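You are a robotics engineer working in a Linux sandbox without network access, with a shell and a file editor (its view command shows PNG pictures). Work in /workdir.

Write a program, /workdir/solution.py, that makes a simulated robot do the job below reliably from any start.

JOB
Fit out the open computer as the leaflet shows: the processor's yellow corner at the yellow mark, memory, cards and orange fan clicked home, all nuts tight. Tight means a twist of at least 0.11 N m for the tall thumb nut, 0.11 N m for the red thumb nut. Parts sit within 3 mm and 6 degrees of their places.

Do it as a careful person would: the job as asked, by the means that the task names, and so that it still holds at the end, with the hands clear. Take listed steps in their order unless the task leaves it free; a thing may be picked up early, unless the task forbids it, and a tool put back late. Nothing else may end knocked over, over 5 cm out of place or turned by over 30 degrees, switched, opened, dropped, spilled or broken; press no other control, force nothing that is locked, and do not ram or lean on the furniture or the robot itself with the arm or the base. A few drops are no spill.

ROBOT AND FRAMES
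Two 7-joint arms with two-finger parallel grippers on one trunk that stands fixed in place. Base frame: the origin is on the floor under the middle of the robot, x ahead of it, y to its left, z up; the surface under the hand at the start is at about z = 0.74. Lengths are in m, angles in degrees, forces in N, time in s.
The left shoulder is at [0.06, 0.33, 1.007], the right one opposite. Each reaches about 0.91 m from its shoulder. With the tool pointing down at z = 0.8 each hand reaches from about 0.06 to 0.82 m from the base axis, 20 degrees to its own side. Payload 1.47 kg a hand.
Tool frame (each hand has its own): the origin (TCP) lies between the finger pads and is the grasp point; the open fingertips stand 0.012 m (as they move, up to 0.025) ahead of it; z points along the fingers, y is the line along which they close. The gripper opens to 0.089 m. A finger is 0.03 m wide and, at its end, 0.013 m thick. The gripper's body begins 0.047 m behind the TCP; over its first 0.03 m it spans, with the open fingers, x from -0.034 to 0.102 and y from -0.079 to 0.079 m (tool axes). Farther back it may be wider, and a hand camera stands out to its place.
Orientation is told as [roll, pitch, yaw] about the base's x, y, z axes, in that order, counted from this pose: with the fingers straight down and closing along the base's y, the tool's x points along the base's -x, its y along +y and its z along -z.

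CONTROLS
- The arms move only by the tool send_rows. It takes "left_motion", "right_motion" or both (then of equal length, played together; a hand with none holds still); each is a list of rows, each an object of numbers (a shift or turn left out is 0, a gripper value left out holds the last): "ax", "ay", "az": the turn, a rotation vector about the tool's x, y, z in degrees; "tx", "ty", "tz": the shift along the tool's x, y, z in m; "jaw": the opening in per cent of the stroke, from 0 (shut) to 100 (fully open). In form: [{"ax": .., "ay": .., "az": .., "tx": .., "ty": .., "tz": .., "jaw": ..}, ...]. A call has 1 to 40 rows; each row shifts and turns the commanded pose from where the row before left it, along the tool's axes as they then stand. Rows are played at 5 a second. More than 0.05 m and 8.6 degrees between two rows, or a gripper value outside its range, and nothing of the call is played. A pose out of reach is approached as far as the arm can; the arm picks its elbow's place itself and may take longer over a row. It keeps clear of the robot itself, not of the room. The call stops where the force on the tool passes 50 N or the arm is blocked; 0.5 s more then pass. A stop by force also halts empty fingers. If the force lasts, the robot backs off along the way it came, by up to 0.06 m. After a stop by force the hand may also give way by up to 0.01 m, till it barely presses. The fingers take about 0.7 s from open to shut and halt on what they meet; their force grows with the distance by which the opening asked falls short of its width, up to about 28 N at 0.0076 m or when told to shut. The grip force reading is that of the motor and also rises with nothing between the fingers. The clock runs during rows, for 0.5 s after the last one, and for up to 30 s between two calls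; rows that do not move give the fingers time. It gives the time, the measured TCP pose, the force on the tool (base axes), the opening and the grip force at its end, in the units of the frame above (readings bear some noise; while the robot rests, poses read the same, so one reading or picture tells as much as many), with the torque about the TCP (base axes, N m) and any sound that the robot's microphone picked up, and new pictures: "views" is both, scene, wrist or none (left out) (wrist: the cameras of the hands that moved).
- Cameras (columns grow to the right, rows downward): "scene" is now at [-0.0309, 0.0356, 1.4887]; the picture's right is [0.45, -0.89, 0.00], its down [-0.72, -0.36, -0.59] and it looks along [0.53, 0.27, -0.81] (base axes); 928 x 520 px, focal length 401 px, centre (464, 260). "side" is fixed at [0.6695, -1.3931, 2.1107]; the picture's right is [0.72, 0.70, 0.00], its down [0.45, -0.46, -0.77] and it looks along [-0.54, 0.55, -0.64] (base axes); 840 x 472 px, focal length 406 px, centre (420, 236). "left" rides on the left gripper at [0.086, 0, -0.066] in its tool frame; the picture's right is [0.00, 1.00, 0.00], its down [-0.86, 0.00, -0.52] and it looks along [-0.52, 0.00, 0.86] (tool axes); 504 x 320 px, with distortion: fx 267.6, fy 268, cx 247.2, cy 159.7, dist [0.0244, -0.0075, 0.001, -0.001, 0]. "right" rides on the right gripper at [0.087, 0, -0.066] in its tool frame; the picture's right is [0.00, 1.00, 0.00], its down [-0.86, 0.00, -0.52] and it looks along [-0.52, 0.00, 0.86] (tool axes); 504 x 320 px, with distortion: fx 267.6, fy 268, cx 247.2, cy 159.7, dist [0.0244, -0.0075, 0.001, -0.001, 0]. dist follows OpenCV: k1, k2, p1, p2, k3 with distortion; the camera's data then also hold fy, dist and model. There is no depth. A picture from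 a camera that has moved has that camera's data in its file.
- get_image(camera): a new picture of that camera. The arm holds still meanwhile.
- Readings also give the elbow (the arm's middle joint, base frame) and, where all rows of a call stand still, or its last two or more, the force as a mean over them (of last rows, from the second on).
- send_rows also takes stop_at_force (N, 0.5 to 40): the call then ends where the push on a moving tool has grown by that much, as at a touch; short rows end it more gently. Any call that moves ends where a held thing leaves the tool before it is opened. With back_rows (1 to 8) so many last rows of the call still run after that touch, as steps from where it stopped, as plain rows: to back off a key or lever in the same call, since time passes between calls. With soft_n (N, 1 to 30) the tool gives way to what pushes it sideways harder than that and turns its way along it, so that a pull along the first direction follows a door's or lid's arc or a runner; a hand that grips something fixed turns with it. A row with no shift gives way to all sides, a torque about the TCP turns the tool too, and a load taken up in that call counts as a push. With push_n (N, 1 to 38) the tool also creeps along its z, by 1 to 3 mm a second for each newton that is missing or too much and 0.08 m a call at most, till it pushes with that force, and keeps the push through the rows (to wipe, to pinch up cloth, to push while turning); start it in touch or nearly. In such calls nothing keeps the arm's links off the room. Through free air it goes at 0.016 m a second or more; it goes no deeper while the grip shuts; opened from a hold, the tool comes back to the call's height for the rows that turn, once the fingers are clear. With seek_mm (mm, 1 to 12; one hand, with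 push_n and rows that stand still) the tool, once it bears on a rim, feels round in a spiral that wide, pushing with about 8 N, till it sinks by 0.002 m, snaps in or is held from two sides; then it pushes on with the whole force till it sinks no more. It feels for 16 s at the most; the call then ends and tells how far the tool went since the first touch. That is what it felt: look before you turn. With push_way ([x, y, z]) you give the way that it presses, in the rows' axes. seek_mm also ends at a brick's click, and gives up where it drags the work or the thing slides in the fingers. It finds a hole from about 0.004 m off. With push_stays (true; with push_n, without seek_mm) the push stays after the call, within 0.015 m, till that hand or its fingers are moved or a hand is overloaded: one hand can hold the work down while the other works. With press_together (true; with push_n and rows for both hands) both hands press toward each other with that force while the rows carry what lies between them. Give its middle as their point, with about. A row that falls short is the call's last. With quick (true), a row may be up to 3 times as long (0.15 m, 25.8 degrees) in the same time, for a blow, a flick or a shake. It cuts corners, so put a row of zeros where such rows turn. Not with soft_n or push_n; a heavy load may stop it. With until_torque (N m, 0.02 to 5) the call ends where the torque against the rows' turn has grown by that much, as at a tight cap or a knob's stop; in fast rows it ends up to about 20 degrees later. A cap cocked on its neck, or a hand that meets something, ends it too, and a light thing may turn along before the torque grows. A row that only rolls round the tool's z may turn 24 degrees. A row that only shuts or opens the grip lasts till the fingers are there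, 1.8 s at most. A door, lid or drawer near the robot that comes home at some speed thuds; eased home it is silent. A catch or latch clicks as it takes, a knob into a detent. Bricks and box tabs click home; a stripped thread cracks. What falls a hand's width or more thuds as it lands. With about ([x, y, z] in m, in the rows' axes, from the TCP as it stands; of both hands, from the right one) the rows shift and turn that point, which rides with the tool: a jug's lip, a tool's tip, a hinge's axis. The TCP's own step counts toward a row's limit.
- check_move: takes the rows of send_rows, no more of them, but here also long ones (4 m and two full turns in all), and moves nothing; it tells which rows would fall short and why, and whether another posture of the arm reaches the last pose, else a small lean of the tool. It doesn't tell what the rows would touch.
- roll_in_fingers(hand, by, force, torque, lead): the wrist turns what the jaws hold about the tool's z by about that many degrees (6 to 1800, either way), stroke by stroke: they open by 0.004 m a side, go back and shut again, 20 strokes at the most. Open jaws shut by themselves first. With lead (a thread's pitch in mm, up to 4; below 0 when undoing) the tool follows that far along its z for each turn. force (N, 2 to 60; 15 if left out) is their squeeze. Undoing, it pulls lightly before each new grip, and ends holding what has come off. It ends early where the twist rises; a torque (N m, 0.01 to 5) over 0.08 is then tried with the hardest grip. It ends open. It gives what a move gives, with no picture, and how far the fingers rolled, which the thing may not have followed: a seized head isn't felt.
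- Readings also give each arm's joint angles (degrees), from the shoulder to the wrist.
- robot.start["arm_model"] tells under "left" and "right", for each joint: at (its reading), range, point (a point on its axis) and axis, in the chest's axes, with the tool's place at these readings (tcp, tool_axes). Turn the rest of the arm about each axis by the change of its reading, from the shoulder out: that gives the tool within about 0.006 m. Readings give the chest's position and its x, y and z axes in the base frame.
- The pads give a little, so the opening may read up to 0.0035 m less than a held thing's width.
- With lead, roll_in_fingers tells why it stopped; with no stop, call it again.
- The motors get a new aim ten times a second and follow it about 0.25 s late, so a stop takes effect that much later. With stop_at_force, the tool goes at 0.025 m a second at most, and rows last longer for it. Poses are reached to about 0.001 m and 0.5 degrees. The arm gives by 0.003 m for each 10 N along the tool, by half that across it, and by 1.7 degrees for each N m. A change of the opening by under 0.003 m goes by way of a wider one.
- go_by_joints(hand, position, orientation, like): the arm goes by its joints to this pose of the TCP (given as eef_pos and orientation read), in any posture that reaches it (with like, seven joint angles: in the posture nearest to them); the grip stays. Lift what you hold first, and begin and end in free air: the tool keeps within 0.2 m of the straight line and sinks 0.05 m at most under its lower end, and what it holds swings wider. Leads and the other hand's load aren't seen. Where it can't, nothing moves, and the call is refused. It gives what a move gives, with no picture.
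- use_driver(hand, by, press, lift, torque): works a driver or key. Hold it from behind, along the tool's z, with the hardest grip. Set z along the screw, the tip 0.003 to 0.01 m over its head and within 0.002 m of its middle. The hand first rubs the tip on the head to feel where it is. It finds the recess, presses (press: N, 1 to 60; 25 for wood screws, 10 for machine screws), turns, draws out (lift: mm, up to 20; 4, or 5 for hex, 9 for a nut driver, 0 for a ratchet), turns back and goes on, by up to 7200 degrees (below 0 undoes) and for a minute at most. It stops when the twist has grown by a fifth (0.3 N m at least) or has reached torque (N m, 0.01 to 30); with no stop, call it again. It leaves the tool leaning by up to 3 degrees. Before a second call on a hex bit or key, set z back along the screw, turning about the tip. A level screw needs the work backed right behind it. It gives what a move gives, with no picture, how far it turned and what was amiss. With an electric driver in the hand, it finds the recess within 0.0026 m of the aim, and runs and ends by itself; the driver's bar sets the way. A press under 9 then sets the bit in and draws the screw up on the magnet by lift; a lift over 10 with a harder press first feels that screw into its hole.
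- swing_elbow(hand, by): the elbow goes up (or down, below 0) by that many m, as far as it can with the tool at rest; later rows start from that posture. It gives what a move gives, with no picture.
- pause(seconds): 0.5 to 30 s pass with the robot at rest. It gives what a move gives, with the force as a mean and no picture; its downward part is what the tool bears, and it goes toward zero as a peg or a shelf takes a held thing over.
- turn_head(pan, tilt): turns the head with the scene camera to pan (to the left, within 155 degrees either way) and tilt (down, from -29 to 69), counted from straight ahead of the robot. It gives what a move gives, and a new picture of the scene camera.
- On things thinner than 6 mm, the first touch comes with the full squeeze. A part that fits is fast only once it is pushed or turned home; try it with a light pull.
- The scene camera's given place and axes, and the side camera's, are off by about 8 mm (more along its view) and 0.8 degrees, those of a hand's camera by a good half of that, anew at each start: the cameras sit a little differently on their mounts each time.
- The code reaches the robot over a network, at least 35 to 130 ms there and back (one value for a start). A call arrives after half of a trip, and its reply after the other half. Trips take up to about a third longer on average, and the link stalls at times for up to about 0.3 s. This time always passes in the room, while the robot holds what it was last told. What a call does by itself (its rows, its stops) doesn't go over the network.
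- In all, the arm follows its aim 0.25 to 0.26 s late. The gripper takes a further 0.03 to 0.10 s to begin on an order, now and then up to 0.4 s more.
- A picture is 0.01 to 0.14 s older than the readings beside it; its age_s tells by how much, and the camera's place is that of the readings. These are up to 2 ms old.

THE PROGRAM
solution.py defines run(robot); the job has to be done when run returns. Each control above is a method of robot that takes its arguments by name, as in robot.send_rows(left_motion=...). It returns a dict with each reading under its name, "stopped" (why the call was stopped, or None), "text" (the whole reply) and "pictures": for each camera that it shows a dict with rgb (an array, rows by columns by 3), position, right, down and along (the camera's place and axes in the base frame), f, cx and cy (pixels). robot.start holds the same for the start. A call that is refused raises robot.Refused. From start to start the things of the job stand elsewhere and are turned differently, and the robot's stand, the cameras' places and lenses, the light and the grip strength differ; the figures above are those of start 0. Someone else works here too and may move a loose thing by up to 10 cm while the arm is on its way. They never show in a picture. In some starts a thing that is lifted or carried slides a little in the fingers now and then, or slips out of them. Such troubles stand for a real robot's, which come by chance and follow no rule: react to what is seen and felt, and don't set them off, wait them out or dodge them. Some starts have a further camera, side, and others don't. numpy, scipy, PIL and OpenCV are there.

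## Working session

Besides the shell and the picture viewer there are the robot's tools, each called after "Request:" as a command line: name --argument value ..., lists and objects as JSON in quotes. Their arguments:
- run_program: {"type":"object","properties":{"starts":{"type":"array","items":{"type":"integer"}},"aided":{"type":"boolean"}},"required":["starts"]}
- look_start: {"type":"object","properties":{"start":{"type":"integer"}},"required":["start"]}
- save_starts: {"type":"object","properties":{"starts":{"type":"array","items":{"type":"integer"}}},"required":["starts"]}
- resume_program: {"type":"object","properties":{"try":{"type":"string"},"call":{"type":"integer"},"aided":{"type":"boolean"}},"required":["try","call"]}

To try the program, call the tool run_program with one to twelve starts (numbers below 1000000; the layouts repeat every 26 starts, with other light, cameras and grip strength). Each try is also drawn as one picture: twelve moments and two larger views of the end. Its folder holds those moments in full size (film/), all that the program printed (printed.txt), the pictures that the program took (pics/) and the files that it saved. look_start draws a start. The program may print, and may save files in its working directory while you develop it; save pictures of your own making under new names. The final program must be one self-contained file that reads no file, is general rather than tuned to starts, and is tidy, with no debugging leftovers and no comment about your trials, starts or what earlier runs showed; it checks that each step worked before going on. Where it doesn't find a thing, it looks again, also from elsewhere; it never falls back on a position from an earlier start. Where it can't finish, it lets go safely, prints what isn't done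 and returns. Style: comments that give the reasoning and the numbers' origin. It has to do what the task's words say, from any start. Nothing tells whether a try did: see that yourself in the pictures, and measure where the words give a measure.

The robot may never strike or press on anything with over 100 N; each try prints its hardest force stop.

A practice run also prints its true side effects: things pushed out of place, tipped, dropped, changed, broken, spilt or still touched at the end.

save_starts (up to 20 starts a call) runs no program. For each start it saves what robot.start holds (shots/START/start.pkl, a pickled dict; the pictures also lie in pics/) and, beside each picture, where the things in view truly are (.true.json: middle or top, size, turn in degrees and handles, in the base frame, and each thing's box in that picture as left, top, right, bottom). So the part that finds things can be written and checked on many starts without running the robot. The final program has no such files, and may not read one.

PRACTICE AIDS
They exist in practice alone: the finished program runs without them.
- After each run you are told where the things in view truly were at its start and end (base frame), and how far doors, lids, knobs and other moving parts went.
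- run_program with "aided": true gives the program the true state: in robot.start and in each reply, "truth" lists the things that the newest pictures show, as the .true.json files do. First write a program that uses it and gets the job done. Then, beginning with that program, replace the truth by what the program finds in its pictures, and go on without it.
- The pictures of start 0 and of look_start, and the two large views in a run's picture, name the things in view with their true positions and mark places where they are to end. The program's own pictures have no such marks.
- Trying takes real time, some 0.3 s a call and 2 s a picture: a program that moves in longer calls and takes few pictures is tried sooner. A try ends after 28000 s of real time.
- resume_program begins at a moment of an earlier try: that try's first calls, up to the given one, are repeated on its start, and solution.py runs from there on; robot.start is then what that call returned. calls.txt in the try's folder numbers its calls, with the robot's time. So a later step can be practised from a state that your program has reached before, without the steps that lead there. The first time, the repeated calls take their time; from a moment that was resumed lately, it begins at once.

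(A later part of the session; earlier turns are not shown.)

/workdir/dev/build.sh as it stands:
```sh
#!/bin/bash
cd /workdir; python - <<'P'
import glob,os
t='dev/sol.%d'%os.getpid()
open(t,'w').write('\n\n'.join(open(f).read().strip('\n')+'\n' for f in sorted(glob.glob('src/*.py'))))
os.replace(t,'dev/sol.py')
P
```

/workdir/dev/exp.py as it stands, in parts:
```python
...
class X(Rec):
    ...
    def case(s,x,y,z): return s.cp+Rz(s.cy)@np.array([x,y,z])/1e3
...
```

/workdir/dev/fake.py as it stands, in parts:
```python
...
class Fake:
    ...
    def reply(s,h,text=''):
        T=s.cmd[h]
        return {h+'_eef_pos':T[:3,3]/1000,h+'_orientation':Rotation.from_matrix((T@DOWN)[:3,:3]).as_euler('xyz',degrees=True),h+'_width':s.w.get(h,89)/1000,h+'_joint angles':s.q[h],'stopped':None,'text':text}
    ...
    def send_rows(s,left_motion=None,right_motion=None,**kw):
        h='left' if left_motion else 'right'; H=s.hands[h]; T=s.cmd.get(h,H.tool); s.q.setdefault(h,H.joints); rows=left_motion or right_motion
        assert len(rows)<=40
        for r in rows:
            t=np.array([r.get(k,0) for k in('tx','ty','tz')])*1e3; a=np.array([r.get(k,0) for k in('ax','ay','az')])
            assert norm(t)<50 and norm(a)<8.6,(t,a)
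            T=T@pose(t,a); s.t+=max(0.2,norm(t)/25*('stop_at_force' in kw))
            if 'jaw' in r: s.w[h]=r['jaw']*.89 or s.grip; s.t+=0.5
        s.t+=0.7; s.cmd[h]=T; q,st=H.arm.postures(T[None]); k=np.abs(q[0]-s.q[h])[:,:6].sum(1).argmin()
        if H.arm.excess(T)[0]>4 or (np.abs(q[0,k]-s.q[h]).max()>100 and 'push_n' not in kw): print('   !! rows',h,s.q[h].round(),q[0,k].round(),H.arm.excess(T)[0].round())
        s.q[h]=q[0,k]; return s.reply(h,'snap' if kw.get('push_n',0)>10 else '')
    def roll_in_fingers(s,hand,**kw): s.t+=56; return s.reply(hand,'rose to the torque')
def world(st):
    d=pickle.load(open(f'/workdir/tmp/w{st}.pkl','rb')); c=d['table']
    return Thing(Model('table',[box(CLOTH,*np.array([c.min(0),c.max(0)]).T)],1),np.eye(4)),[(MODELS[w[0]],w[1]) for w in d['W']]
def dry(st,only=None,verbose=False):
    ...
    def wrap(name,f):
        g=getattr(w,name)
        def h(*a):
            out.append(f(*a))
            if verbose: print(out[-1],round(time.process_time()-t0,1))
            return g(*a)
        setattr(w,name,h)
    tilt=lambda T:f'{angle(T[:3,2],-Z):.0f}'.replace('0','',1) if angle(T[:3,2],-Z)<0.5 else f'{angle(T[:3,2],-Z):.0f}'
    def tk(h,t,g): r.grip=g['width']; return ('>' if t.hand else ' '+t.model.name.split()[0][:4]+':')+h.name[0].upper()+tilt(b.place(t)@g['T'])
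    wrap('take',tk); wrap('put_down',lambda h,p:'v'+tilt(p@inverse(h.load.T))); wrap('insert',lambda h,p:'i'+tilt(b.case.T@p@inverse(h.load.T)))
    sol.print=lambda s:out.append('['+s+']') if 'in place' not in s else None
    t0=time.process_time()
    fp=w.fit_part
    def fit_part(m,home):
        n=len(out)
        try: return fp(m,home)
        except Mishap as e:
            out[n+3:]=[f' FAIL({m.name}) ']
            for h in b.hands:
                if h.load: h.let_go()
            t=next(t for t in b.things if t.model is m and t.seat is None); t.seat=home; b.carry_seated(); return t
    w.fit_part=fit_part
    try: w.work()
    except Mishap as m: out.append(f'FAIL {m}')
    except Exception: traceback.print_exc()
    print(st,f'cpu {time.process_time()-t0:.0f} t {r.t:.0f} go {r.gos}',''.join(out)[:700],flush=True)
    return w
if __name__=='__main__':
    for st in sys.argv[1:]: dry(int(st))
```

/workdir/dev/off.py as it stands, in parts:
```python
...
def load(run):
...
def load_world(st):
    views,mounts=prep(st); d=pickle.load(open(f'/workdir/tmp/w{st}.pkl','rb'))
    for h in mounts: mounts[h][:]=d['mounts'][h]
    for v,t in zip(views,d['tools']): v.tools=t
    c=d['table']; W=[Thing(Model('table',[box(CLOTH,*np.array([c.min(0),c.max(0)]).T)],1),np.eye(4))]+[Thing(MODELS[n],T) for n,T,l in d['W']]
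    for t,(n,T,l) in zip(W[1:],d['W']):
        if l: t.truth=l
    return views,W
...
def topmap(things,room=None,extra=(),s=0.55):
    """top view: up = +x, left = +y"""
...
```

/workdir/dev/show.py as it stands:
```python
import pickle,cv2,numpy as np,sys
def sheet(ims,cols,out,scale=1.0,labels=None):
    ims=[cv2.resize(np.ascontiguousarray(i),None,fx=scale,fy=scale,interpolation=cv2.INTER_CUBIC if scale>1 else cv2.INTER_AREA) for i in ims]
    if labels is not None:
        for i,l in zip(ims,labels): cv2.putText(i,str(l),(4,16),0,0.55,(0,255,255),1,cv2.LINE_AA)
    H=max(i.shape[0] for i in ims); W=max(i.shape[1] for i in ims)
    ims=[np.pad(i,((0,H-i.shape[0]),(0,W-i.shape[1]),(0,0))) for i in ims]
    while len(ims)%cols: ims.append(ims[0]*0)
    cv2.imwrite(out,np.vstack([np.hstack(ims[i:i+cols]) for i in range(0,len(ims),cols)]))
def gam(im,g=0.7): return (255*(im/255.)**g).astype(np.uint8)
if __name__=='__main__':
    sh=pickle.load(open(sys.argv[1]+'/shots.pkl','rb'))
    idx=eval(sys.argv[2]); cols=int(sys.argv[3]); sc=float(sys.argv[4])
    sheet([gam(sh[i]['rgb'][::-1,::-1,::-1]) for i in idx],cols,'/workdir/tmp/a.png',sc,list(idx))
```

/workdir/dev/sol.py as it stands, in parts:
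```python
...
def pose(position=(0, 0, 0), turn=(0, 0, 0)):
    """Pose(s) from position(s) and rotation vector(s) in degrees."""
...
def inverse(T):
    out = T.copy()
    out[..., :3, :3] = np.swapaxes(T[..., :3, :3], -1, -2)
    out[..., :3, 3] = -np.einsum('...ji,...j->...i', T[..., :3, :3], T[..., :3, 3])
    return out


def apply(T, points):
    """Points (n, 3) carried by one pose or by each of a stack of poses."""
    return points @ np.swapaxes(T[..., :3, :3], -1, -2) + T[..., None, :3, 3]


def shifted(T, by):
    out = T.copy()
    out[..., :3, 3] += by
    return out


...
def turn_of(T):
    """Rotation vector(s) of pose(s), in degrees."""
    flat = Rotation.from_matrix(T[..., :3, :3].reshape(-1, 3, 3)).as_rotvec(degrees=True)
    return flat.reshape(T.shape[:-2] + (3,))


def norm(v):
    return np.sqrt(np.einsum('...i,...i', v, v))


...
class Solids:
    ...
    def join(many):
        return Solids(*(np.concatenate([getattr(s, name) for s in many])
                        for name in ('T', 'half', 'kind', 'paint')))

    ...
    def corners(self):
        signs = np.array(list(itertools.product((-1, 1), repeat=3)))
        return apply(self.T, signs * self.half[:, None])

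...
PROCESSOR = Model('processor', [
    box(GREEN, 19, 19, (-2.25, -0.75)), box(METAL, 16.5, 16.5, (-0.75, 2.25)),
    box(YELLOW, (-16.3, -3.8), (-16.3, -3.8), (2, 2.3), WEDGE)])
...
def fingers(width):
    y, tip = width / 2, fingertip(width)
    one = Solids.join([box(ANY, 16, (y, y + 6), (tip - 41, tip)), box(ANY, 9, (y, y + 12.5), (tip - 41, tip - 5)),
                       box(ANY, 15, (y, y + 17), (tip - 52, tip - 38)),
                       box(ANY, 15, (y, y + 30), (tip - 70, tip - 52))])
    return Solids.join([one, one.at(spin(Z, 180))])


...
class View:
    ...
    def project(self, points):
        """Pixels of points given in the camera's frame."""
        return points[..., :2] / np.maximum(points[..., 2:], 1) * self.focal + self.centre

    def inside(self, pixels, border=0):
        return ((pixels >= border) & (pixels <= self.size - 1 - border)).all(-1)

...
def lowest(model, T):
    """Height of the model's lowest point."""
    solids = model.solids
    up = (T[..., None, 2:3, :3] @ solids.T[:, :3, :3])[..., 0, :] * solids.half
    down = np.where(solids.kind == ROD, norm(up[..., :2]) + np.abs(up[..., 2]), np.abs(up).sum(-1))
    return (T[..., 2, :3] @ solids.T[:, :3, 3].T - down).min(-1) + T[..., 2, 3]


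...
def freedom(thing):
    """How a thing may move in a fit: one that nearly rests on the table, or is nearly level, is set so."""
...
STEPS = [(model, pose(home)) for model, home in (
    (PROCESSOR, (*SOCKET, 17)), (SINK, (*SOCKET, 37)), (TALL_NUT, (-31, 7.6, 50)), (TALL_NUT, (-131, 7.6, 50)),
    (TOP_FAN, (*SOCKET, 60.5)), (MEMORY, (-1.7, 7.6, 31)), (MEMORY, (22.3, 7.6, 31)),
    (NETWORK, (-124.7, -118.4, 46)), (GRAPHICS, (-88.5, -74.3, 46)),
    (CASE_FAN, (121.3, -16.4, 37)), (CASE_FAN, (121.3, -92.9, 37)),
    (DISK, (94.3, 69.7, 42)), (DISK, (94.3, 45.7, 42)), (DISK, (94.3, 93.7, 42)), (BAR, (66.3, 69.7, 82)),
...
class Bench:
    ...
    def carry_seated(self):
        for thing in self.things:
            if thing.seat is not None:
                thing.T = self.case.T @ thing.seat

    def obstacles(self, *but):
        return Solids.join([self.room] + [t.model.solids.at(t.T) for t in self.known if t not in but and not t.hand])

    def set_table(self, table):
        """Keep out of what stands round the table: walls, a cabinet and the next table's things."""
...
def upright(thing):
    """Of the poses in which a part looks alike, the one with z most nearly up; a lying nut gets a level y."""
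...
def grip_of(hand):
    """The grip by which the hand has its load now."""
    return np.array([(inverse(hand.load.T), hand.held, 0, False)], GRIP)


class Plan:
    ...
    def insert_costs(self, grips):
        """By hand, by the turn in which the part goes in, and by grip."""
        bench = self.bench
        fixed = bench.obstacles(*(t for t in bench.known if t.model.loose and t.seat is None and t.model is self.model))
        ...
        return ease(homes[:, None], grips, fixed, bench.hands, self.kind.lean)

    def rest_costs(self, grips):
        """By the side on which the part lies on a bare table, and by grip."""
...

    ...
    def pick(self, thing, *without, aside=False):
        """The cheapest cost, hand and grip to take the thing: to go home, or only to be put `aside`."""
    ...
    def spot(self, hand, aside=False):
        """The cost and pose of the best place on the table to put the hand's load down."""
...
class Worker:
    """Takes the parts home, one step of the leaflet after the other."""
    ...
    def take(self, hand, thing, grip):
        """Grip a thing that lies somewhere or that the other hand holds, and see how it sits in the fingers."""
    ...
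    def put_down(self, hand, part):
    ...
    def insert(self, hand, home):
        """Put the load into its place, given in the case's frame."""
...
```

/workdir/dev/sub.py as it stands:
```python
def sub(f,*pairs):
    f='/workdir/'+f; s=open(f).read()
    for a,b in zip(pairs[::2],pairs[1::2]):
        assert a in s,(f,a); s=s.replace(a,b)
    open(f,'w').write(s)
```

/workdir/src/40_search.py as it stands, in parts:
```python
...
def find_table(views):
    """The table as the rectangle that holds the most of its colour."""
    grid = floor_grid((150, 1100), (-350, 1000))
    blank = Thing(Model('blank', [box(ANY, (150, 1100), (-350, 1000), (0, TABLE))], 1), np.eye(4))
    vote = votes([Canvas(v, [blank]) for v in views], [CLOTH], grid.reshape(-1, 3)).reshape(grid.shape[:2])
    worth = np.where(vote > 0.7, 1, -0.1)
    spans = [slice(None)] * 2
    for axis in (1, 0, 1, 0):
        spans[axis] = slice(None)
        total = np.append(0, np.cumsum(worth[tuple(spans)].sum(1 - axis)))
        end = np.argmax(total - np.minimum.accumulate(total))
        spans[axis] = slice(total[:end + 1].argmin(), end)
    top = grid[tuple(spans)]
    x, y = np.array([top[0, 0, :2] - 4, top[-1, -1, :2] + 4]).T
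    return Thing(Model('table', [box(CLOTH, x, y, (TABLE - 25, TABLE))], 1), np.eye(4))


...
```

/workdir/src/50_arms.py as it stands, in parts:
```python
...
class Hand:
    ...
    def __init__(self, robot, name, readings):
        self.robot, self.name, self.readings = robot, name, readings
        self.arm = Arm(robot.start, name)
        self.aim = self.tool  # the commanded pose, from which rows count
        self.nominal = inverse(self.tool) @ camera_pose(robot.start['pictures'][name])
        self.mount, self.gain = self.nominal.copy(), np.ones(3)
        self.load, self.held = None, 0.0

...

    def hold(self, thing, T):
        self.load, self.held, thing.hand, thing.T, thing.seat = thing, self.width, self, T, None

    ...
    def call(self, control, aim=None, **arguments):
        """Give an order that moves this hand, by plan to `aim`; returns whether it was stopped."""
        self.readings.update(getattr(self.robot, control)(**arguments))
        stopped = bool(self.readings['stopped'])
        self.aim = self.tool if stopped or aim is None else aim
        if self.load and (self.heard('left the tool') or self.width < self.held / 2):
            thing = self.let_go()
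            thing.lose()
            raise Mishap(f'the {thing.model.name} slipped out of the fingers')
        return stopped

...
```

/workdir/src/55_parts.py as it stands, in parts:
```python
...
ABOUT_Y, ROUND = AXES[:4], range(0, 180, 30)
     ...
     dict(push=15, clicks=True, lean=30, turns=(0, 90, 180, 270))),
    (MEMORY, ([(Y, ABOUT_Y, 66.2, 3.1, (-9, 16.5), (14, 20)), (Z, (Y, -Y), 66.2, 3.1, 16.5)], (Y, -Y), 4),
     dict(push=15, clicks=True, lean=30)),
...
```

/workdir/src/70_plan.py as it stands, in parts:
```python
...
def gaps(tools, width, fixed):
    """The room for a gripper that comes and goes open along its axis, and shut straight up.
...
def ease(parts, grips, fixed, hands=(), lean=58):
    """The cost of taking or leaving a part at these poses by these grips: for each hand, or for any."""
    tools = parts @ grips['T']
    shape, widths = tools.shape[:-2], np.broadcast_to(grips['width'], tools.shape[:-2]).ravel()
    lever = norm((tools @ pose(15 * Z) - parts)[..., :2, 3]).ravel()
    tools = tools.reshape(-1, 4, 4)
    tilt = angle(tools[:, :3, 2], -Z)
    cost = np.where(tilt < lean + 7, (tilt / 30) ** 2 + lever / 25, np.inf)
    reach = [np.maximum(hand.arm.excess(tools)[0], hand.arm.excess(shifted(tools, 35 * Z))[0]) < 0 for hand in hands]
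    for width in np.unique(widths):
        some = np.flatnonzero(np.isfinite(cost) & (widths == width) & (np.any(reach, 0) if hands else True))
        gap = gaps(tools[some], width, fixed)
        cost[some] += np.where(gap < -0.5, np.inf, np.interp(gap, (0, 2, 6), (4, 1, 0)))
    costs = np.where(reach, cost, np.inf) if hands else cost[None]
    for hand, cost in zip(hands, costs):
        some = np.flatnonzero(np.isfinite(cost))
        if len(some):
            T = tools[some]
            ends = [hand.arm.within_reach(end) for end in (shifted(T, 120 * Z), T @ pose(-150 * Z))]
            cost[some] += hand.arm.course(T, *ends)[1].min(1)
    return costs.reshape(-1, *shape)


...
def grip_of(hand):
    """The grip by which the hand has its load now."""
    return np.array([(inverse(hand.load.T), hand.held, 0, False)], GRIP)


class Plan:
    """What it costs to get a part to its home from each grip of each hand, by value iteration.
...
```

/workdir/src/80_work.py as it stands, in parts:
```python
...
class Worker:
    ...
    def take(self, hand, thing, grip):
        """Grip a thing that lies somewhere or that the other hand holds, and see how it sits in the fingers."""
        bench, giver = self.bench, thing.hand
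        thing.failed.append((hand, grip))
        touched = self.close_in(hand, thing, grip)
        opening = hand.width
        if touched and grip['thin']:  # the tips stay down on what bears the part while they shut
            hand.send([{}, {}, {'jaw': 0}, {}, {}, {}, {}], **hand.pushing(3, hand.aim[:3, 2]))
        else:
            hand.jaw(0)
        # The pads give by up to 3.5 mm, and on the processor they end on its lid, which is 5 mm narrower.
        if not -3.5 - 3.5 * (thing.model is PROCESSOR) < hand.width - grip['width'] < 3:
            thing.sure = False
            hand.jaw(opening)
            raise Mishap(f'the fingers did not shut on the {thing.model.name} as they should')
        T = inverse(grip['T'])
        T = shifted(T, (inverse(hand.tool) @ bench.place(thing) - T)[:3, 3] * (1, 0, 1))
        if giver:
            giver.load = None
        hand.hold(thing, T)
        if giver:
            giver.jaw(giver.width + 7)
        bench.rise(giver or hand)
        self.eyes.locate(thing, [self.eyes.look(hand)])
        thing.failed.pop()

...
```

```bash
cd /workdir && python - <<'P'
import sys; sys.path.insert(0,'dev')
from sub import sub
sub('src/70_plan.py','costs.reshape(-1, *shape)','costs.reshape(len(costs), *shape)')
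sub('dev/fake.py',"except Exception: traceback.print_exc()","except Exception: out.append(' EXC '+' | '.join(traceback.format_exc().strip().split('\\n')[-4:]))")
P
cat > tmp/d.py <<'P'
import sys; sys.path.insert(0,'/workdir/dev')
from fake import *
r=Fake(); w=Worker(r); b=w.bench
table,W=world(0); b.set_table(table)
for m,T in W:
    t=next((t for t in b.things if t.model is m and t.T is None),None)
    if t: t.T=T; freedom(t); t.T=upright(t); t.sure=True
print({m.name:len(k.grips) for m,k in KINDS.items()})
for m,home in STEPS:
    t0=time.process_time()
    p=Plan(b,m,home)
    print(m.name,'inserts',p.inserts.min(1),np.isfinite(p.inserts).sum(1),'regrip',p.regrip.ravel(),round(time.process_time()-t0,1))
    if not np.isfinite(p.inserts[0]).any():
        g=p.grips; T=b.case.T@home@pose(p.kind.fall*Z)@g['T']; fixed=b.obstacles(*(t for t in b.known if t.model is m and t.seat is None))
        for i in np.flatnonzero(T[:,2,2]<-0.99): print(g['T'][i,:3,3],g['width'][i],gaps(T[i:i+1],g['width'][i],fixed))
    t=next(t for t in b.things if t.model is m and t.seat is None); t.seat=home; b.carry_seated()
P
python tmp/d.py
```

```text
{'processor': 72, 'heat sink': 314, 'tall thumb nut': 324, 'red thumb nut': 432, 'orange fan': 216, 'memory stick': 444, 'network card': 402, 'graphics card': 586, 'case fan': 810, 'disk drive': 744, 'clamp bar': 216, 'power supply': 624}
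processor inserts [0.44  inf] [2 0] regrip [6.56  inf] 0.0
heat sink inserts [ 0. inf] [120   0] regrip [ 6. inf] 0.3
tall thumb nut inserts [ 0. inf] [12  0] regrip [6.] 0.2
tall thumb nut inserts [ 0. inf] [12  0] regrip [6.] 0.2
orange fan inserts [0.05  inf] [60  0] regrip [ 6.05 25.71 13.05 13.05 13.05 13.05] 0.2
memory stick inserts [inf inf] [0 0] regrip [inf inf] 0.0
[-50.2    0.    21.14] 6.2 [-16.6]
[-50.2    0.    21.14] 6.2 [-16.6]
[50.2   0.   21.14] 6.2 [-2.6]
[50.2   0.   21.14] 6.2 [-2.6]
[-50.2    0.    27.14] 6.2 [-16.6]
[-50.2    0.    27.14] 6.2 [-16.6]
[50.2   0.   27.14] 6.2 [-2.6]
[50.2   0.   27.14] 6.2 [-2.6]
memory stick inserts [inf inf] [0 0] regrip [inf inf] 0.0
[-50.2    0.    21.14] 6.2 [-5.6]
[-50.2    0.    21.14] 6.2 [-5.6]
[50.2   0.   21.14] 6.2 [-10.3]
[50.2   0.   21.14] 6.2 [-10.3]
[-50.2    0.    27.14] 6.2 [-5.6]
[-50.2    0.    27.14] 6.2 [-5.6]
[50.2   0.   27.14] 6.2 [-10.3]
[50.2   0.   27.14] 6.2 [-10.3]
network card inserts [0.98 2.91] [56 24] regrip [inf] 0.1
graphics card inserts [0.2  2.55] [146  47] regrip [inf inf] 0.3
case fan inserts [0.   0.32] [86 66] regrip [ 6.51 27.13 14.86 14.86 18.22 18.22] 0.4
case fan inserts [0.75 0.75] [110  70] regrip [ 7.51 26.72 14.45 14.45 16.83 16.83] 0.5
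disk drive inserts [0.   1.09] [158  70] regrip [inf inf] 0.4
disk drive inserts [0.79 1.27] [42 32] regrip [inf inf] 0.2
disk drive inserts [0.79 1.76] [42 20] regrip [inf inf] 0.2
clamp bar inserts [0.   2.46] [34 16] regrip [6.95  inf  inf  inf] 0.2
red thumb nut inserts [ 0. inf] [12  0] regrip [6.85  inf] 0.2
red thumb nut inserts [ 0. inf] [12  0] regrip [6.85  inf] 0.2
power supply inserts [ 0. inf] [120   0] regrip [ 6.   23.86 11.93 11.93 23.45 23.45] 0.3
```

```bash
cd /workdir && python - <<'P'
import sys; sys.path.insert(0,'dev')
from sub import sub
sub('src/55_parts.py',"""([(Y, ABOUT_Y, 66.2, 3.1, (-9, 16.5), (14, 20)), (Z, (Y, -Y), 66.2, 3.1, 16.5)], (Y, -Y), 4)""",
"""([(X, (Z, -Z, Y, -Y), 3.1, 66.2, (-9, 16.5), (14, 20)), (Z, (X, -X), 3.1, 66.2, 16.5)], (X, -X), 4)""")
sub('dev/fake.py',"out[n+3:]=[f' FAIL({m.name}) ']","out[n+7:]=[f' FAIL({m.name}) ']")
P
timeout 550 python dev/fake.py 0 4 2>&1 | cut -c1-900
```

```text
0 cpu 11 t 726 go 29  proc:L18>R62>L90i heat:Li tall:Li tall:Li oran:Li memo:Li memo:Li EXC   File "/workdir/dev/sol.py", line 1894, in fetch |     price, helper, hold = Plan(bench, other.model, dict(STEPS)[other.model]).pick(other, aside=True) |                                                    ~~~~~~~~~~~^^^^^^^^^^^^^ | KeyError: <sol.Model object at 0x7f10fb9be990>
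4 cpu 58 t 2273 go 102  proc:R12v30 proc:Lv proc:Lv proc:L FAIL(processor)  heat:Li tall:Li tall:Li oran:Li memo:Li memo:Li netw:Li grap:L>R46i15 case:Li case:Li disk:Li disk:Li disk:Li[clamp bar: there is no way to grip the clamp bar][clamp bar: there is no way to grip the clamp bar][clamp bar: there is no way to grip the clamp bar][clamp bar: there is no way to grip the clamp bar][clamp bar: there is no way to grip the clamp bar][clamp bar: there is no way to grip the clamp bar][clamp bar: there is no way to grip the clamp bar] FAIL(clamp bar)  red:L30v30 red:Li red:R30>L77i powe:Li
```

```bash
cd /workdir && sed -i "s/(TABLE - 25, TABLE))\], 1), np.eye(4))/(TABLE - 25, TABLE))], 1, loose=False), np.eye(4))/" src/40_search.py && sed -i "s/.T)\],1),np.eye(4))/.T)],1,loose=False),np.eye(4))/" dev/fake.py dev/off.py && cat > tmp/d.py <<'P'
import sys; sys.path.insert(0,'/workdir/dev')
from fake import *
r=Fake(); w=Worker(r); b=w.bench
table,W=world(int(sys.argv[1])); b.set_table(table)
for m,T in W:
    t=next((t for t in b.things if t.model is m and t.T is None),None)
    if t: t.T=T; freedom(t); t.T=upright(t); t.sure=True
r.hands={h.name:h for h in b.hands}; w.eyes.look=lambda h:None; w.eyes.locate=lambda *a:None
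p=Plan(b,*STEPS[0]); t=[t for t in b.things if t.model is PROCESSOR][0]; print(t.T[:3])
for k in range(3):
    cost,h,gr=p.pick(t); r.grip=38; w.take(h,t,gr); print('pick',cost,h.name,gr['T'][:3,1],gr['T'][:3,2],'ins',p.insert_costs(grip_of(h)).ravel(),p.rest_costs(grip_of(h)).ravel(),p.regrip.ravel())
    c,part=p.spot(h); print('spot',c,part[:3,3],part[:3,2],part[:3,0]); w.put_down(h,part)
g=p.grips
for i in np.flatnonzero(np.isfinite(p.inserts[0])): print(g['T'][i,:3].ravel(),p.inserts[0,i])
P
python tmp/d.py 4
```

```text
[[  -0.99    0.15    0.01  584.35]
 [  -0.12   -0.75   -0.65 -115.19]
 [  -0.09   -0.65    0.76  756.56]]
pick 17.56489893702517 right [-1.  0.  0.] [ 0.    0.5  -0.87] ins [inf inf] [5.38  inf] [6.56  inf]
spot 20.32093004854736 [473.   -37.   742.25] [0. 0. 1.] [-0.5   0.87  0.  ]
pick 7.0625000000032525 left [1. 0. 0.] [ 0.  0. -1.] ins [inf inf] [3.25  inf] [6.56  inf]
spot 12.375543844983774 [648.   213.   742.25] [0. 0. 1.] [0. 1. 0.]
pick 1.0160889749075603 left [0. 1. 0.] [ 0.  0. -1.] ins [inf inf] [3.25  inf] [6.56  inf]
spot 11.616937360994896 [648.   213.   742.25] [0. 0. 1.] [-0. -1.  0.]
[-1.   0.   0.   0.   0.   1.   0.   0.   0.   0.  -1.  23.3] 0.43750000000066036
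[ 1.   0.   0.   0.   0.  -1.   0.   0.   0.   0.  -1.  23.3] 0.43750000000066036
```

```bash
cd /workdir && python - <<'P'
import sys; sys.path.insert(0,'dev')
from sub import sub
sub('src/70_plan.py','''    """The grip by which the hand has its load now."""
    return np.array([(inverse(hand.load.T), hand.held, 0, False)], GRIP)''',
'''    """The grip by which the hand has its load: the planned one, unless the load has plainly slid."""
    grip, slid = hand.grip[None].copy(), hand.load.T @ hand.grip['T']
    if norm(slid[:3, 3]) > 4 or norm(turn_of(slid)) > 7:
        grip['T'] = inverse(hand.load.T)
    return grip''')
sub('src/50_arms.py','''    def hold(self, thing, T):
        self.load, self.held, thing.hand, thing.T, thing.seat = thing, self.width, self, T, None''',
'''    def hold(self, thing, grip, T):
        self.load, self.grip, thing.hand, thing.T, thing.seat = thing, grip, self, T, None''',
"self.load, self.held = None, 0.0","self.load = self.grip = None",
"self.width < self.held / 2","self.width < self.grip['width'] * 0.4")
sub('src/80_work.py',"hand.hold(thing, T)","hand.hold(thing, grip, T)")
sub('dev/fake.py',"        for r in rows:\n","        stop=None\n        for r in rows:\n",
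"            if 'jaw' in r:","            if 'stop_at_force' in kw and s.floor is not None and (low:=fingers(H.width).at(T).corners()[...,2].min()-s.floor)<0: T=shifted(T,-low*Z); stop='touch'; break\n            if 'jaw' in r:",
"return s.reply(h,'snap' if kw.get('push_n',0)>10 else '')","return s.reply(h,'snap' if kw.get('push_n',0)>10 else '')|{'stopped':stop}",
"s.gos=0","s.gos=0; s.floor=None",
"r.grip=g['width']; return","r.grip=g['width']; r.floor=max(TABLE,lowest(t.model,t.T)) if g['thin'] and not t.hand else None; return",
"wrap('put_down',lambda h,p:'v'","wrap('put_down',lambda h,p:(setattr(r,'floor',None) or 'v')",
"wrap('insert',lambda h,p:'i'","wrap('insert',lambda h,p:(setattr(r,'floor',None) or 'i')",
"sol.print=lambda s:out.append('['+s+']') if 'in place' not in s else None","sol.print=lambda s:out.append('['+s.split(': ')[-1][:40]+']') if 'in place' not in s and s.split(': ')[-1][:40] not in ''.join(out) else None")
P
(timeout 550 python dev/fake.py 0 1 2 4 5 7 > tmp/f1.txt 2>&1 &  timeout 550 python dev/fake.py 10 12 15 17 18 21 > tmp/f2.txt 2>&1; wait); cat tmp/f1.txt tmp/f2.txt | cut -c1-600
```

```text
0 cpu 47 t 1656 go 98  proc:L18>R62>L90i heat:Li tall:Li tall:Li oran:Li memo:Li memo:Li[there is no way to grip the network card] FAIL(network card)  grap:Li case:Li case:Li disk:Li disk:Li disk:Li[there is no way to grip the clamp bar] FAIL(clamp bar)  red:R21>L79i red:L15v red:R30>L78i powe:Li
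1 cpu 54 t 1527 go 94  proc:L15i heat:Li tall:Li tall:Li oran:Li memo:Li memo:Li[there is no way to grip the network card] FAIL(network card)  grap:L>R45i30 case:Li case:Li disk:Li disk:Li disk:Li[there is no way to grip the clamp bar] FAIL(clamp bar)  red:R26>L76i[there is no way to grip the red thumb nu] FAIL(red thumb nut)  powe:Li
2 cpu 46 t 1658 go 100  proc:R6v proc:Li heat:Li tall:L15v15 tall:Li tall:R60v60 tall:Li oran:Li memo:Li memo:Li netw:Li grap:Li case:Li case:Li disk:Li disk:L15i15[there is no way to grip the disk drive] FAIL(disk drive) [there is no way to grip the clamp bar] FAIL(clamp bar)  red:R26>L78i[there is no way to grip the red thumb nu] FAIL(red thumb nut)  powe:Li
4 cpu 40 t 1711 go 78  proc:R12v30 proc:Lv proc:Li heat:Li tall:Li tall:Li oran:Li memo:Li memo:Li netw:Li grap:L>R46i15 case:Li case:Li disk:Li disk:Li disk:Li[there is no way to grip the clamp bar] FAIL(clamp bar)  red:L30v30 red:Li red:R30>L77i powe:Li
5 cpu 48 t 1615 go 86  proc:L30v30 proc:Li heat:Li tall:Li tall:Li oran:Li memo:Li memo:Li[there is no way to grip the network card] FAIL(network card)  grap:Li case:Li case:Li disk:Li disk:Li disk:Li[there is no way to grip the clamp bar] FAIL(clamp bar)  red:R23>L78i red:R32>L77i powe:Li
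7 cpu 73 t 2143 go 122  proc:R45v45 proc:R30v30 proc:R30v30 proc:R30 FAIL(processor)  heat:Li tall:Li[there is no way to grip the tall thumb n] FAIL(tall thumb nut)  oran:Li memo:L15i15 memo:Li netw:Li grap:Li case:Li case:Li disk:Li disk:Li disk:Li[there is no way to grip the clamp bar] FAIL(clamp bar)  red:R26>L78i[there is no way to grip the red thumb nu] FAIL(red thumb nut)  powe:Li
10 cpu 83 t 2534 go 168  proc:R13>L90>R90>L90>R90>L90>R90 FAIL(processor)  heat:L15i15 tall:Li tall:Li oran:Li memo:Li memo:Li netw:L6>R45i30 grap:L14[there is no free way for the arm] grap:L14 grap:L14 grap:L14 grap:L19>R49i15 case:Li case:Li disk:Li disk:Li disk:Li[there is no way to grip the clamp bar] FAIL(clamp bar)  red:Li red:R21>L75i powe:Li
12 cpu 18 t 1592 go 74  proc:Rv proc:Li heat:L30i30 tall:Li tall:Li oran:Li memo:L15i15 memo:Li netw:Li grap:Li case:Li case:Li disk:Li disk:Li disk:Li[there is no way to grip the clamp bar] FAIL(clamp bar)  red:Li red:R30v30 red:Li powe:Li
15 cpu 28 t 1605 go 58  proc:L9i heat:Li tall:Li tall:L15v15 tall:Li oran:Li memo:L15i15 memo:Li netw:Li grap:L>R45i30 case:Li case:Li disk:Li disk:Li disk:Li clam:L15i15 red:Ri red:L15v15 red:Li powe:Li
17 cpu 97 t 2551 go 177  proc:R15v proc:L>R90>L90>R90>L90 FAIL(processor)  heat:Li tall:L15v15 tall:Li tall:L15v15 tall:Li oran:Li memo:Li memo:Li netw:L6>R46i45 grap:L15>R45i30 case:Li case:Li disk:Li disk:Li disk:L45i45[there is no way to grip the clamp bar] FAIL(clamp bar)  red:R51>L76i[there is no way to grip the red thumb nu] FAIL(red thumb nut)  powe:Li
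18 cpu 36 t 1706 go 67  proc:R10v15 proc:Li heat:Li tall:Li tall:L30v30 tall:Li oran:Li memo:L15i15 memo:Li netw:L18>R73>L90i15 grap:L7>R45i15 case:Li case:Li disk:Li disk:Li disk:Li clam:Li red:Li red:Li powe:Li
21 cpu 49 t 1646 go 107  proc:L26>R83v proc:Li heat:Li tall:Li tall:R15v15 tall:Li oran:Li memo:Li memo:Li[there is no way to grip the network card] FAIL(network card)  grap:Li case:Li case:Li disk:Li disk:Li disk:Li[there is no way to grip the clamp bar] FAIL(clamp bar)  red:R15v15 red:Li[there is no way to grip the red thumb nu] FAIL(red thumb nut)  powe:Li
```

```bash
cd /workdir && cat dev/show.py && cat > tmp/m.py <<'P'
import sys; sys.path.insert(0,'/workdir/dev')
from fake import *
def setup(st):
    r=Fake(); w=Worker(r); b=w.bench
    table,W=world(st); b.set_table(table)
    for m,T in W:
        t=next((t for t in b.things if t.model is m and t.T is None),None)
        if t: t.T=T; freedom(t); t.T=upright(t); t.sure=True
    r.hands={h.name:h for h in b.hands}; w.eyes.look=lambda h:None; w.eyes.locate=lambda *a:None
    return r,w,b
if __name__=='__main__':
    ims=[]
    for st in sys.argv[1:]:
        r,w,b=setup(int(st)); im=topmap(b.things,b.room,s=0.62); cv2.putText(im,st,(5,20),0,0.7,(0,0,0),2); ims.append(im)
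    cv2.imwrite('/workdir/tmp/a.png',np.vstack([np.hstack(ims[i:i+2]) for i in range(0,len(ims),2)]))
P
python tmp/m.py 0 2 7 17
```

```text
import pickle,cv2,numpy as np,sys
def sheet(ims,cols,out,scale=1.0,labels=None):
    ims=[cv2.resize(np.ascontiguousarray(i),None,fx=scale,fy=scale,interpolation=cv2.INTER_CUBIC if scale>1 else cv2.INTER_AREA) for i in ims]
    if labels is not None:
        for i,l in zip(ims,labels): cv2.putText(i,str(l),(4,16),0,0.55,(0,255,255),1,cv2.LINE_AA)
    H=max(i.shape[0] for i in ims); W=max(i.shape[1] for i in ims)
    ims=[np.pad(i,((0,H-i.shape[0]),(0,W-i.shape[1]),(0,0))) for i in ims]
    while len(ims)%cols: ims.append(ims[0]*0)
    cv2.imwrite(out,np.vstack([np.hstack(ims[i:i+cols]) for i in range(0,len(ims),cols)]))
def gam(im,g=0.7): return (255*(im/255.)**g).astype(np.uint8)
if __name__=='__main__':
    sh=pickle.load(open(sys.argv[1]+'/shots.pkl','rb'))
    idx=eval(sys.argv[2]); cols=int(sys.argv[3]); sc=float(sys.argv[4])
    sheet([gam(sh[i]['rgb'][::-1,::-1,::-1]) for i in idx],cols,'/workdir/tmp/a.png',sc,list(idx))
```

View /workdir/tmp/a.png

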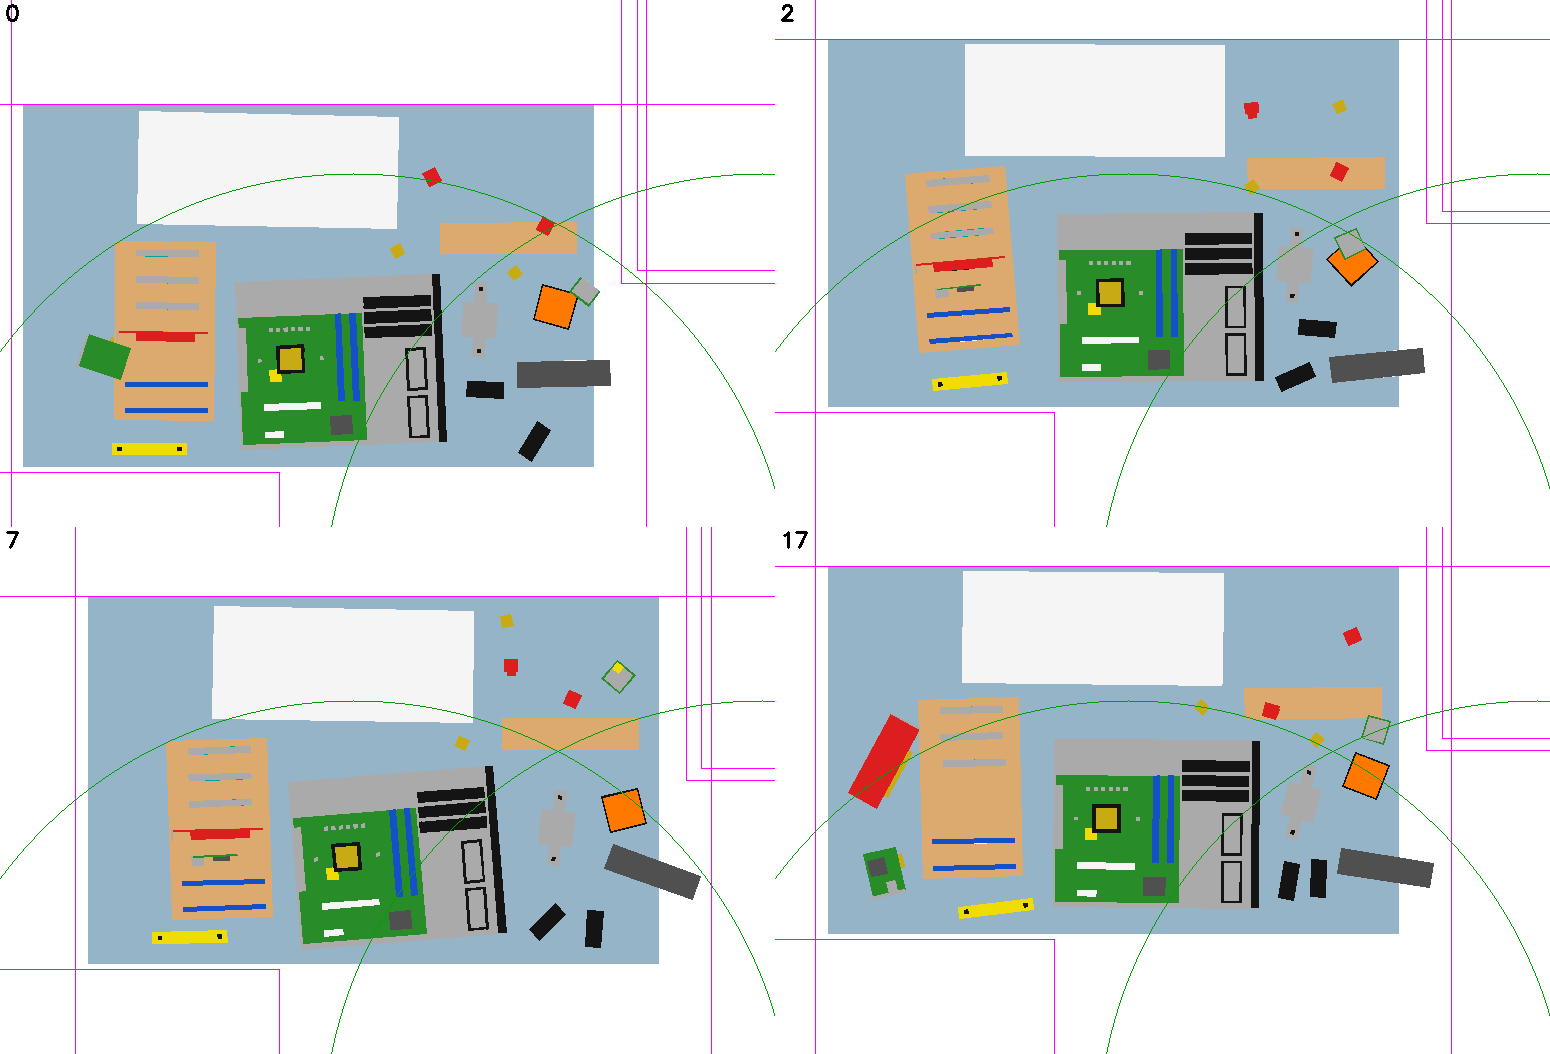

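View /workdir/start0/pics/000_side.png

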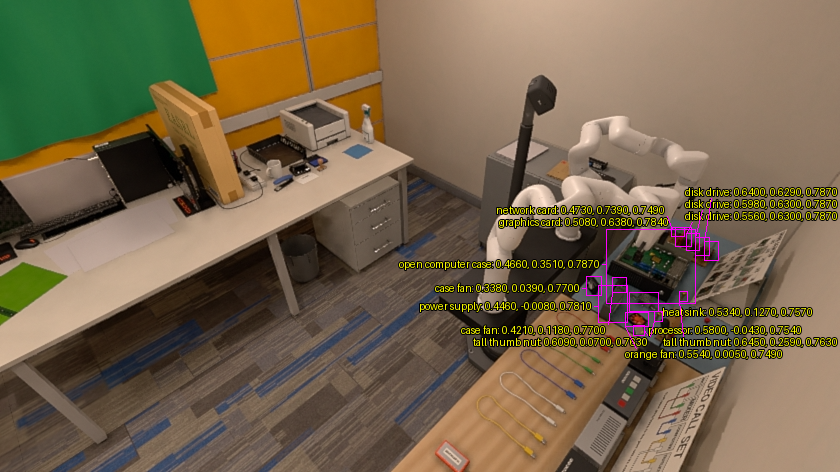

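View /workdir/start0/pics/000_scene.png

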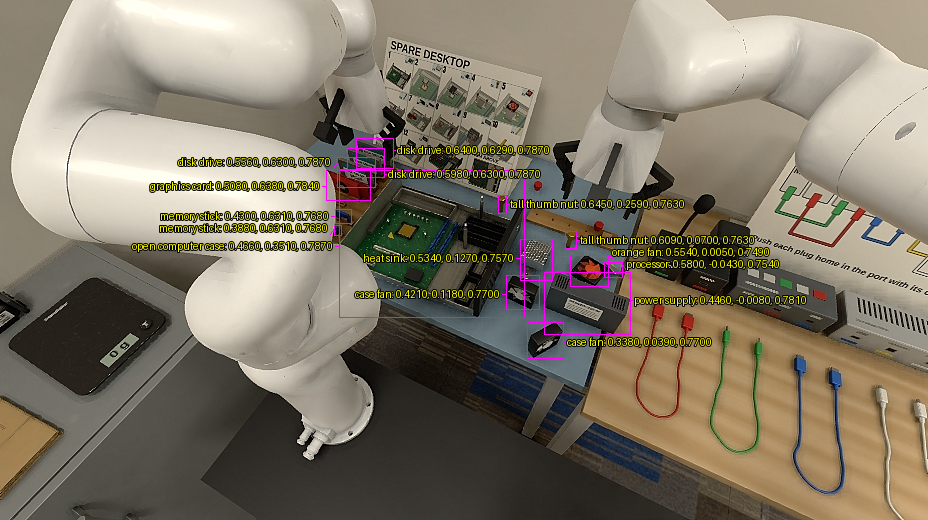

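```bash
cd /workdir && python - <<'P'
import json,numpy as np,cv2
def ray(n,u,v):
    d=json.load(open(f'start0/pics/000_{n}.json')); r=np.array(d['along'])+np.array(d['right'])*(u-d['cx'])/d['f']+np.array(d['down'])*(v-d['cy'])/d['f']; return np.array(d['position']),r
def tri(a,b):
    (p,r),(q,s)=a,b; t=np.linalg.lstsq(np.array([r,-s]).T,q-p,rcond=None)[0]; return (p+t[0]*r).round(3),(q+t[1]*s).round(3)
print(tri(ray('scene',92,333),ray('side',597,163)))
P
python - <<'P'
import sys; sys.path.insert(0,'/workdir/dev')
from off import *
views,W=load_world(0)
ims=[]
for i,v in enumerate(views):
    if v.hand=='left':
        p=apply(inverse(v.camera),np.array([[250,620,760.]])); 
        if p[0,2]>0 and v.inside(v.project(p)[0],-30): 
            im=gam(v.rgb[...,::-1]).copy()
            for x in (200,250,300):
                for y in (450,550,650,750):
                    q=v.project(apply(inverse(v.camera),np.array([[x,y,740.]])))[0]; cv2.circle(im,tuple(q.astype(int).tolist()),2,(255,0,255),-1); cv2.putText(im,f'{x},{y}',tuple(q.astype(int).tolist()),0,0.35,(0,255,255))
            ims.append(im)
print(len(ims)); sheet(ims[:4],2,'/workdir/tmp/a.png',1.3)
P
```

```text
(array([-0.042,  0.608,  0.979]), array([0.005, 0.645, 1.02 ]))
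8
```

View /workdir/tmp/a.png

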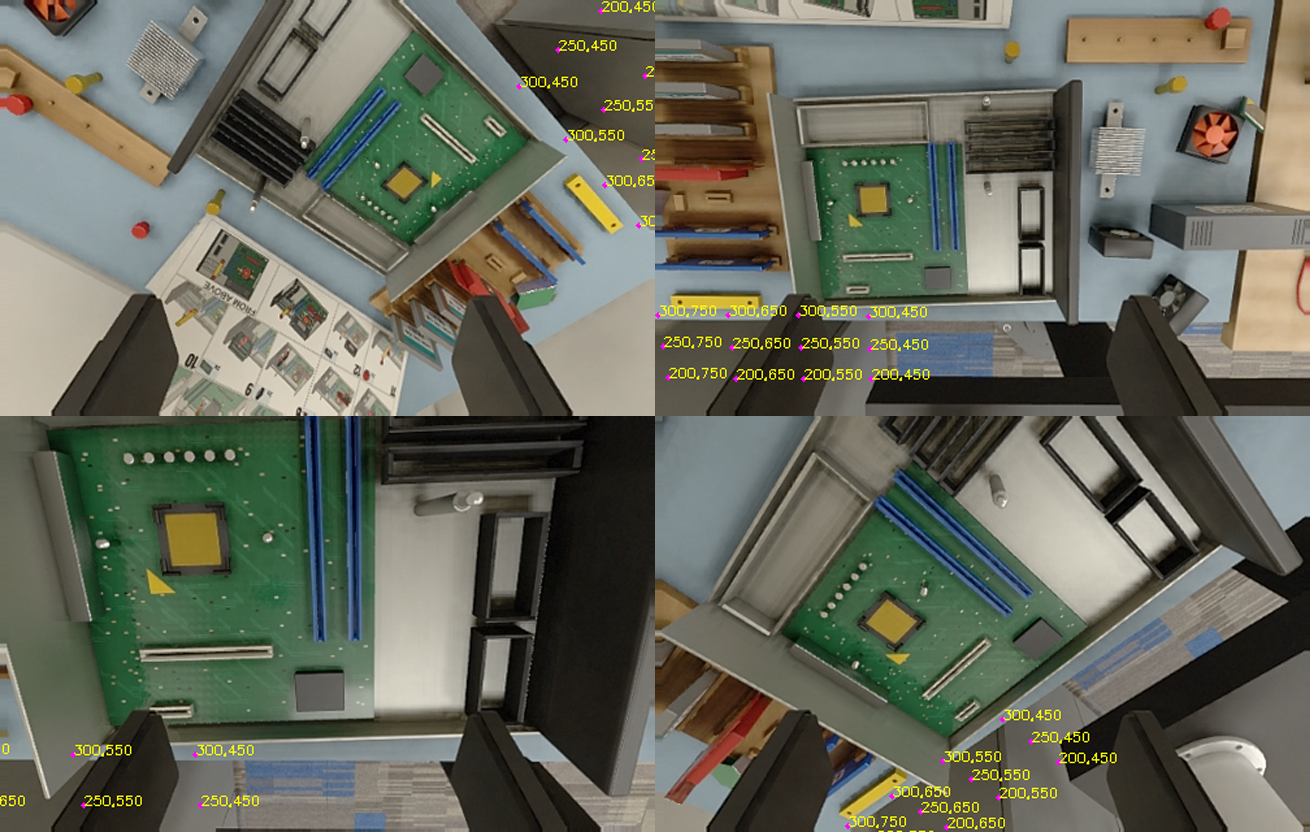

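```bash
cd /workdir && python - <<'P'
import json,numpy as np,cv2,pickle
def ray(n,u,v):
    d=json.load(open(f'start0/pics/000_{n}.json')); r=np.array(d['along'])+np.array(d['right'])*(u-d['cx'])/d['f']+np.array(d['down'])*(v-d['cy'])/d['f']; return np.array(d['position']),r
for z in (0.6,0.7,0.74,0.8):
    print(z,[((lambda p,r:(p+r*(z-p[2])/r[2]).round(2))(*ray(*a))) for a in (('scene',92,333),('scene',0,480),('scene',130,392),('side',487,153),('side',560,178))])
s=pickle.load(open('shots/0/start.pkl','rb'))['pictures']
a=cv2.resize(s['side']['rgb'][100:290,460:700,::-1],None,fx=3.5,fy=3.5,interpolation=cv2.INTER_CUBIC)
cv2.imwrite('tmp/a.png',a)
P
```

```text
0.6 [array([-0.05,  1.03,  0.6 ]), array([-0.33,  0.9 ,  0.6 ]), array([-0.1 ,  0.83,  0.6 ]), array([-0.93,  0.98,  0.6 ]), array([-0.34,  1.05,  0.6 ])]
0.7 [array([-0.05,  0.92,  0.7 ]), array([-0.3,  0.8,  0.7]), array([-0.1 ,  0.74,  0.7 ]), array([-0.82,  0.83,  0.7 ]), array([-0.27,  0.89,  0.7 ])]
0.74 [array([-0.05,  0.88,  0.74]), array([-0.29,  0.76,  0.74]), array([-0.09,  0.7 ,  0.74]), array([-0.78,  0.76,  0.74]), array([-0.25,  0.82,  0.74])]
0.8 [array([-0.05,  0.81,  0.8 ]), array([-0.27,  0.71,  0.8 ]), array([-0.09,  0.65,  0.8 ]), array([-0.72,  0.67,  0.8 ]), array([-0.21,  0.73,  0.8 ])]
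```

View /workdir/tmp/a.png

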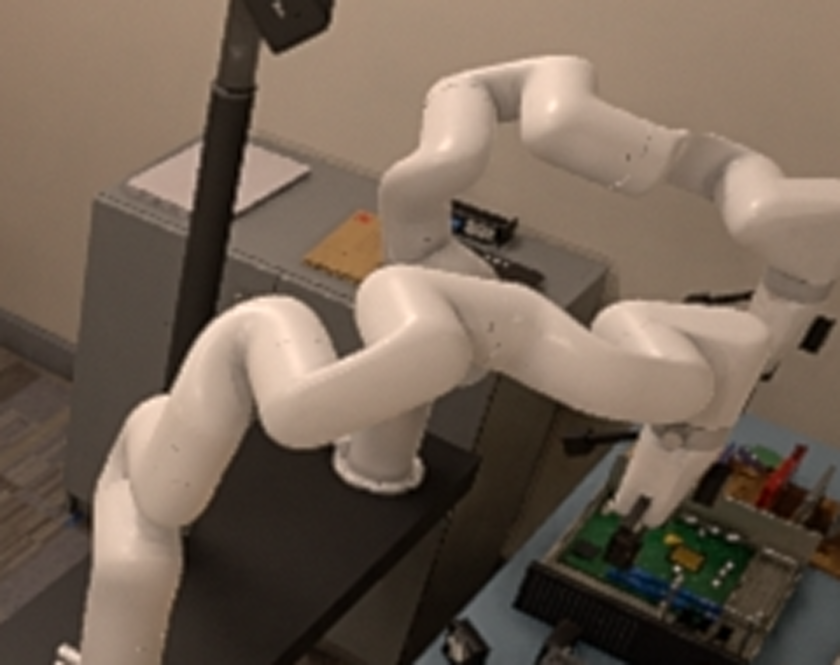

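```bash
cd /workdir && python - <<'P'
import json,numpy as np,cv2,pickle,glob
def ray(n,u,v):
    d=json.load(open(f'start0/pics/000_{n}.json')); r=np.array(d['along'])+np.array(d['right'])*(u-d['cx'])/d['f']+np.array(d['down'])*(v-d['cy'])/d['f']; return np.array(d['position']),r
f=lambda z,*a:(lambda p,r:(p+r*(z-p[2])/r[2]).round(2))(*ray(*a))
print('floor',f(0.05,'side',479.4,241))
for z in (0.9,1.0,1.05,1.1):
    print(z,[f(z,*a) for a in (('scene',92,333),('side',603,175),('side',633.7,174.9),('side',620,187),('side',487,156),('scene',0,480),('scene',130,392))])
ims=[];L=[]
for st in (2,7,12,15,17,18,21,9,4,5,10,1):
    try: s=pickle.load(open(f'shots/{st}/start.pkl','rb'))['pictures']
    except Exception as e: continue
    ims.append(s['scene']['rgb'][...,::-1]); L.append(st)
import sys; sys.path.insert(0,'dev')
from show import *
sheet(ims,3,'tmp/a.png',0.5,L)
P
```

```text
floor [-0.69  0.66  0.05]
0.9 [array([-0.04,  0.7 ,  0.9 ]), array([0.02, 0.76, 0.9 ]), array([0.14, 0.89, 0.9 ]), array([0.14, 0.71, 0.9 ]), array([-0.59,  0.48,  0.9 ]), array([-0.23,  0.61,  0.9 ]), array([-0.08,  0.56,  0.9 ])]
1.0 [array([-0.04,  0.59,  1.  ]), array([0.07, 0.59, 1.  ]), array([0.19, 0.7 , 1.  ]), array([0.19, 0.54, 1.  ]), array([-0.48,  0.33,  1.  ]), array([-0.2 ,  0.51,  1.  ]), array([-0.07,  0.47,  1.  ])]
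1.05 [array([-0.04,  0.53,  1.05]), array([0.1 , 0.5 , 1.05]), array([0.21, 0.6 , 1.05]), array([0.21, 0.45, 1.05]), array([-0.43,  0.25,  1.05]), array([-0.18,  0.46,  1.05]), array([-0.07,  0.43,  1.05])]
1.1 [array([-0.04,  0.47,  1.1 ]), array([0.13, 0.41, 1.1 ]), array([0.23, 0.51, 1.1 ]), array([0.23, 0.36, 1.1 ]), array([-0.38,  0.17,  1.1 ]), array([-0.16,  0.41,  1.1 ]), array([-0.06,  0.38,  1.1 ])]
```

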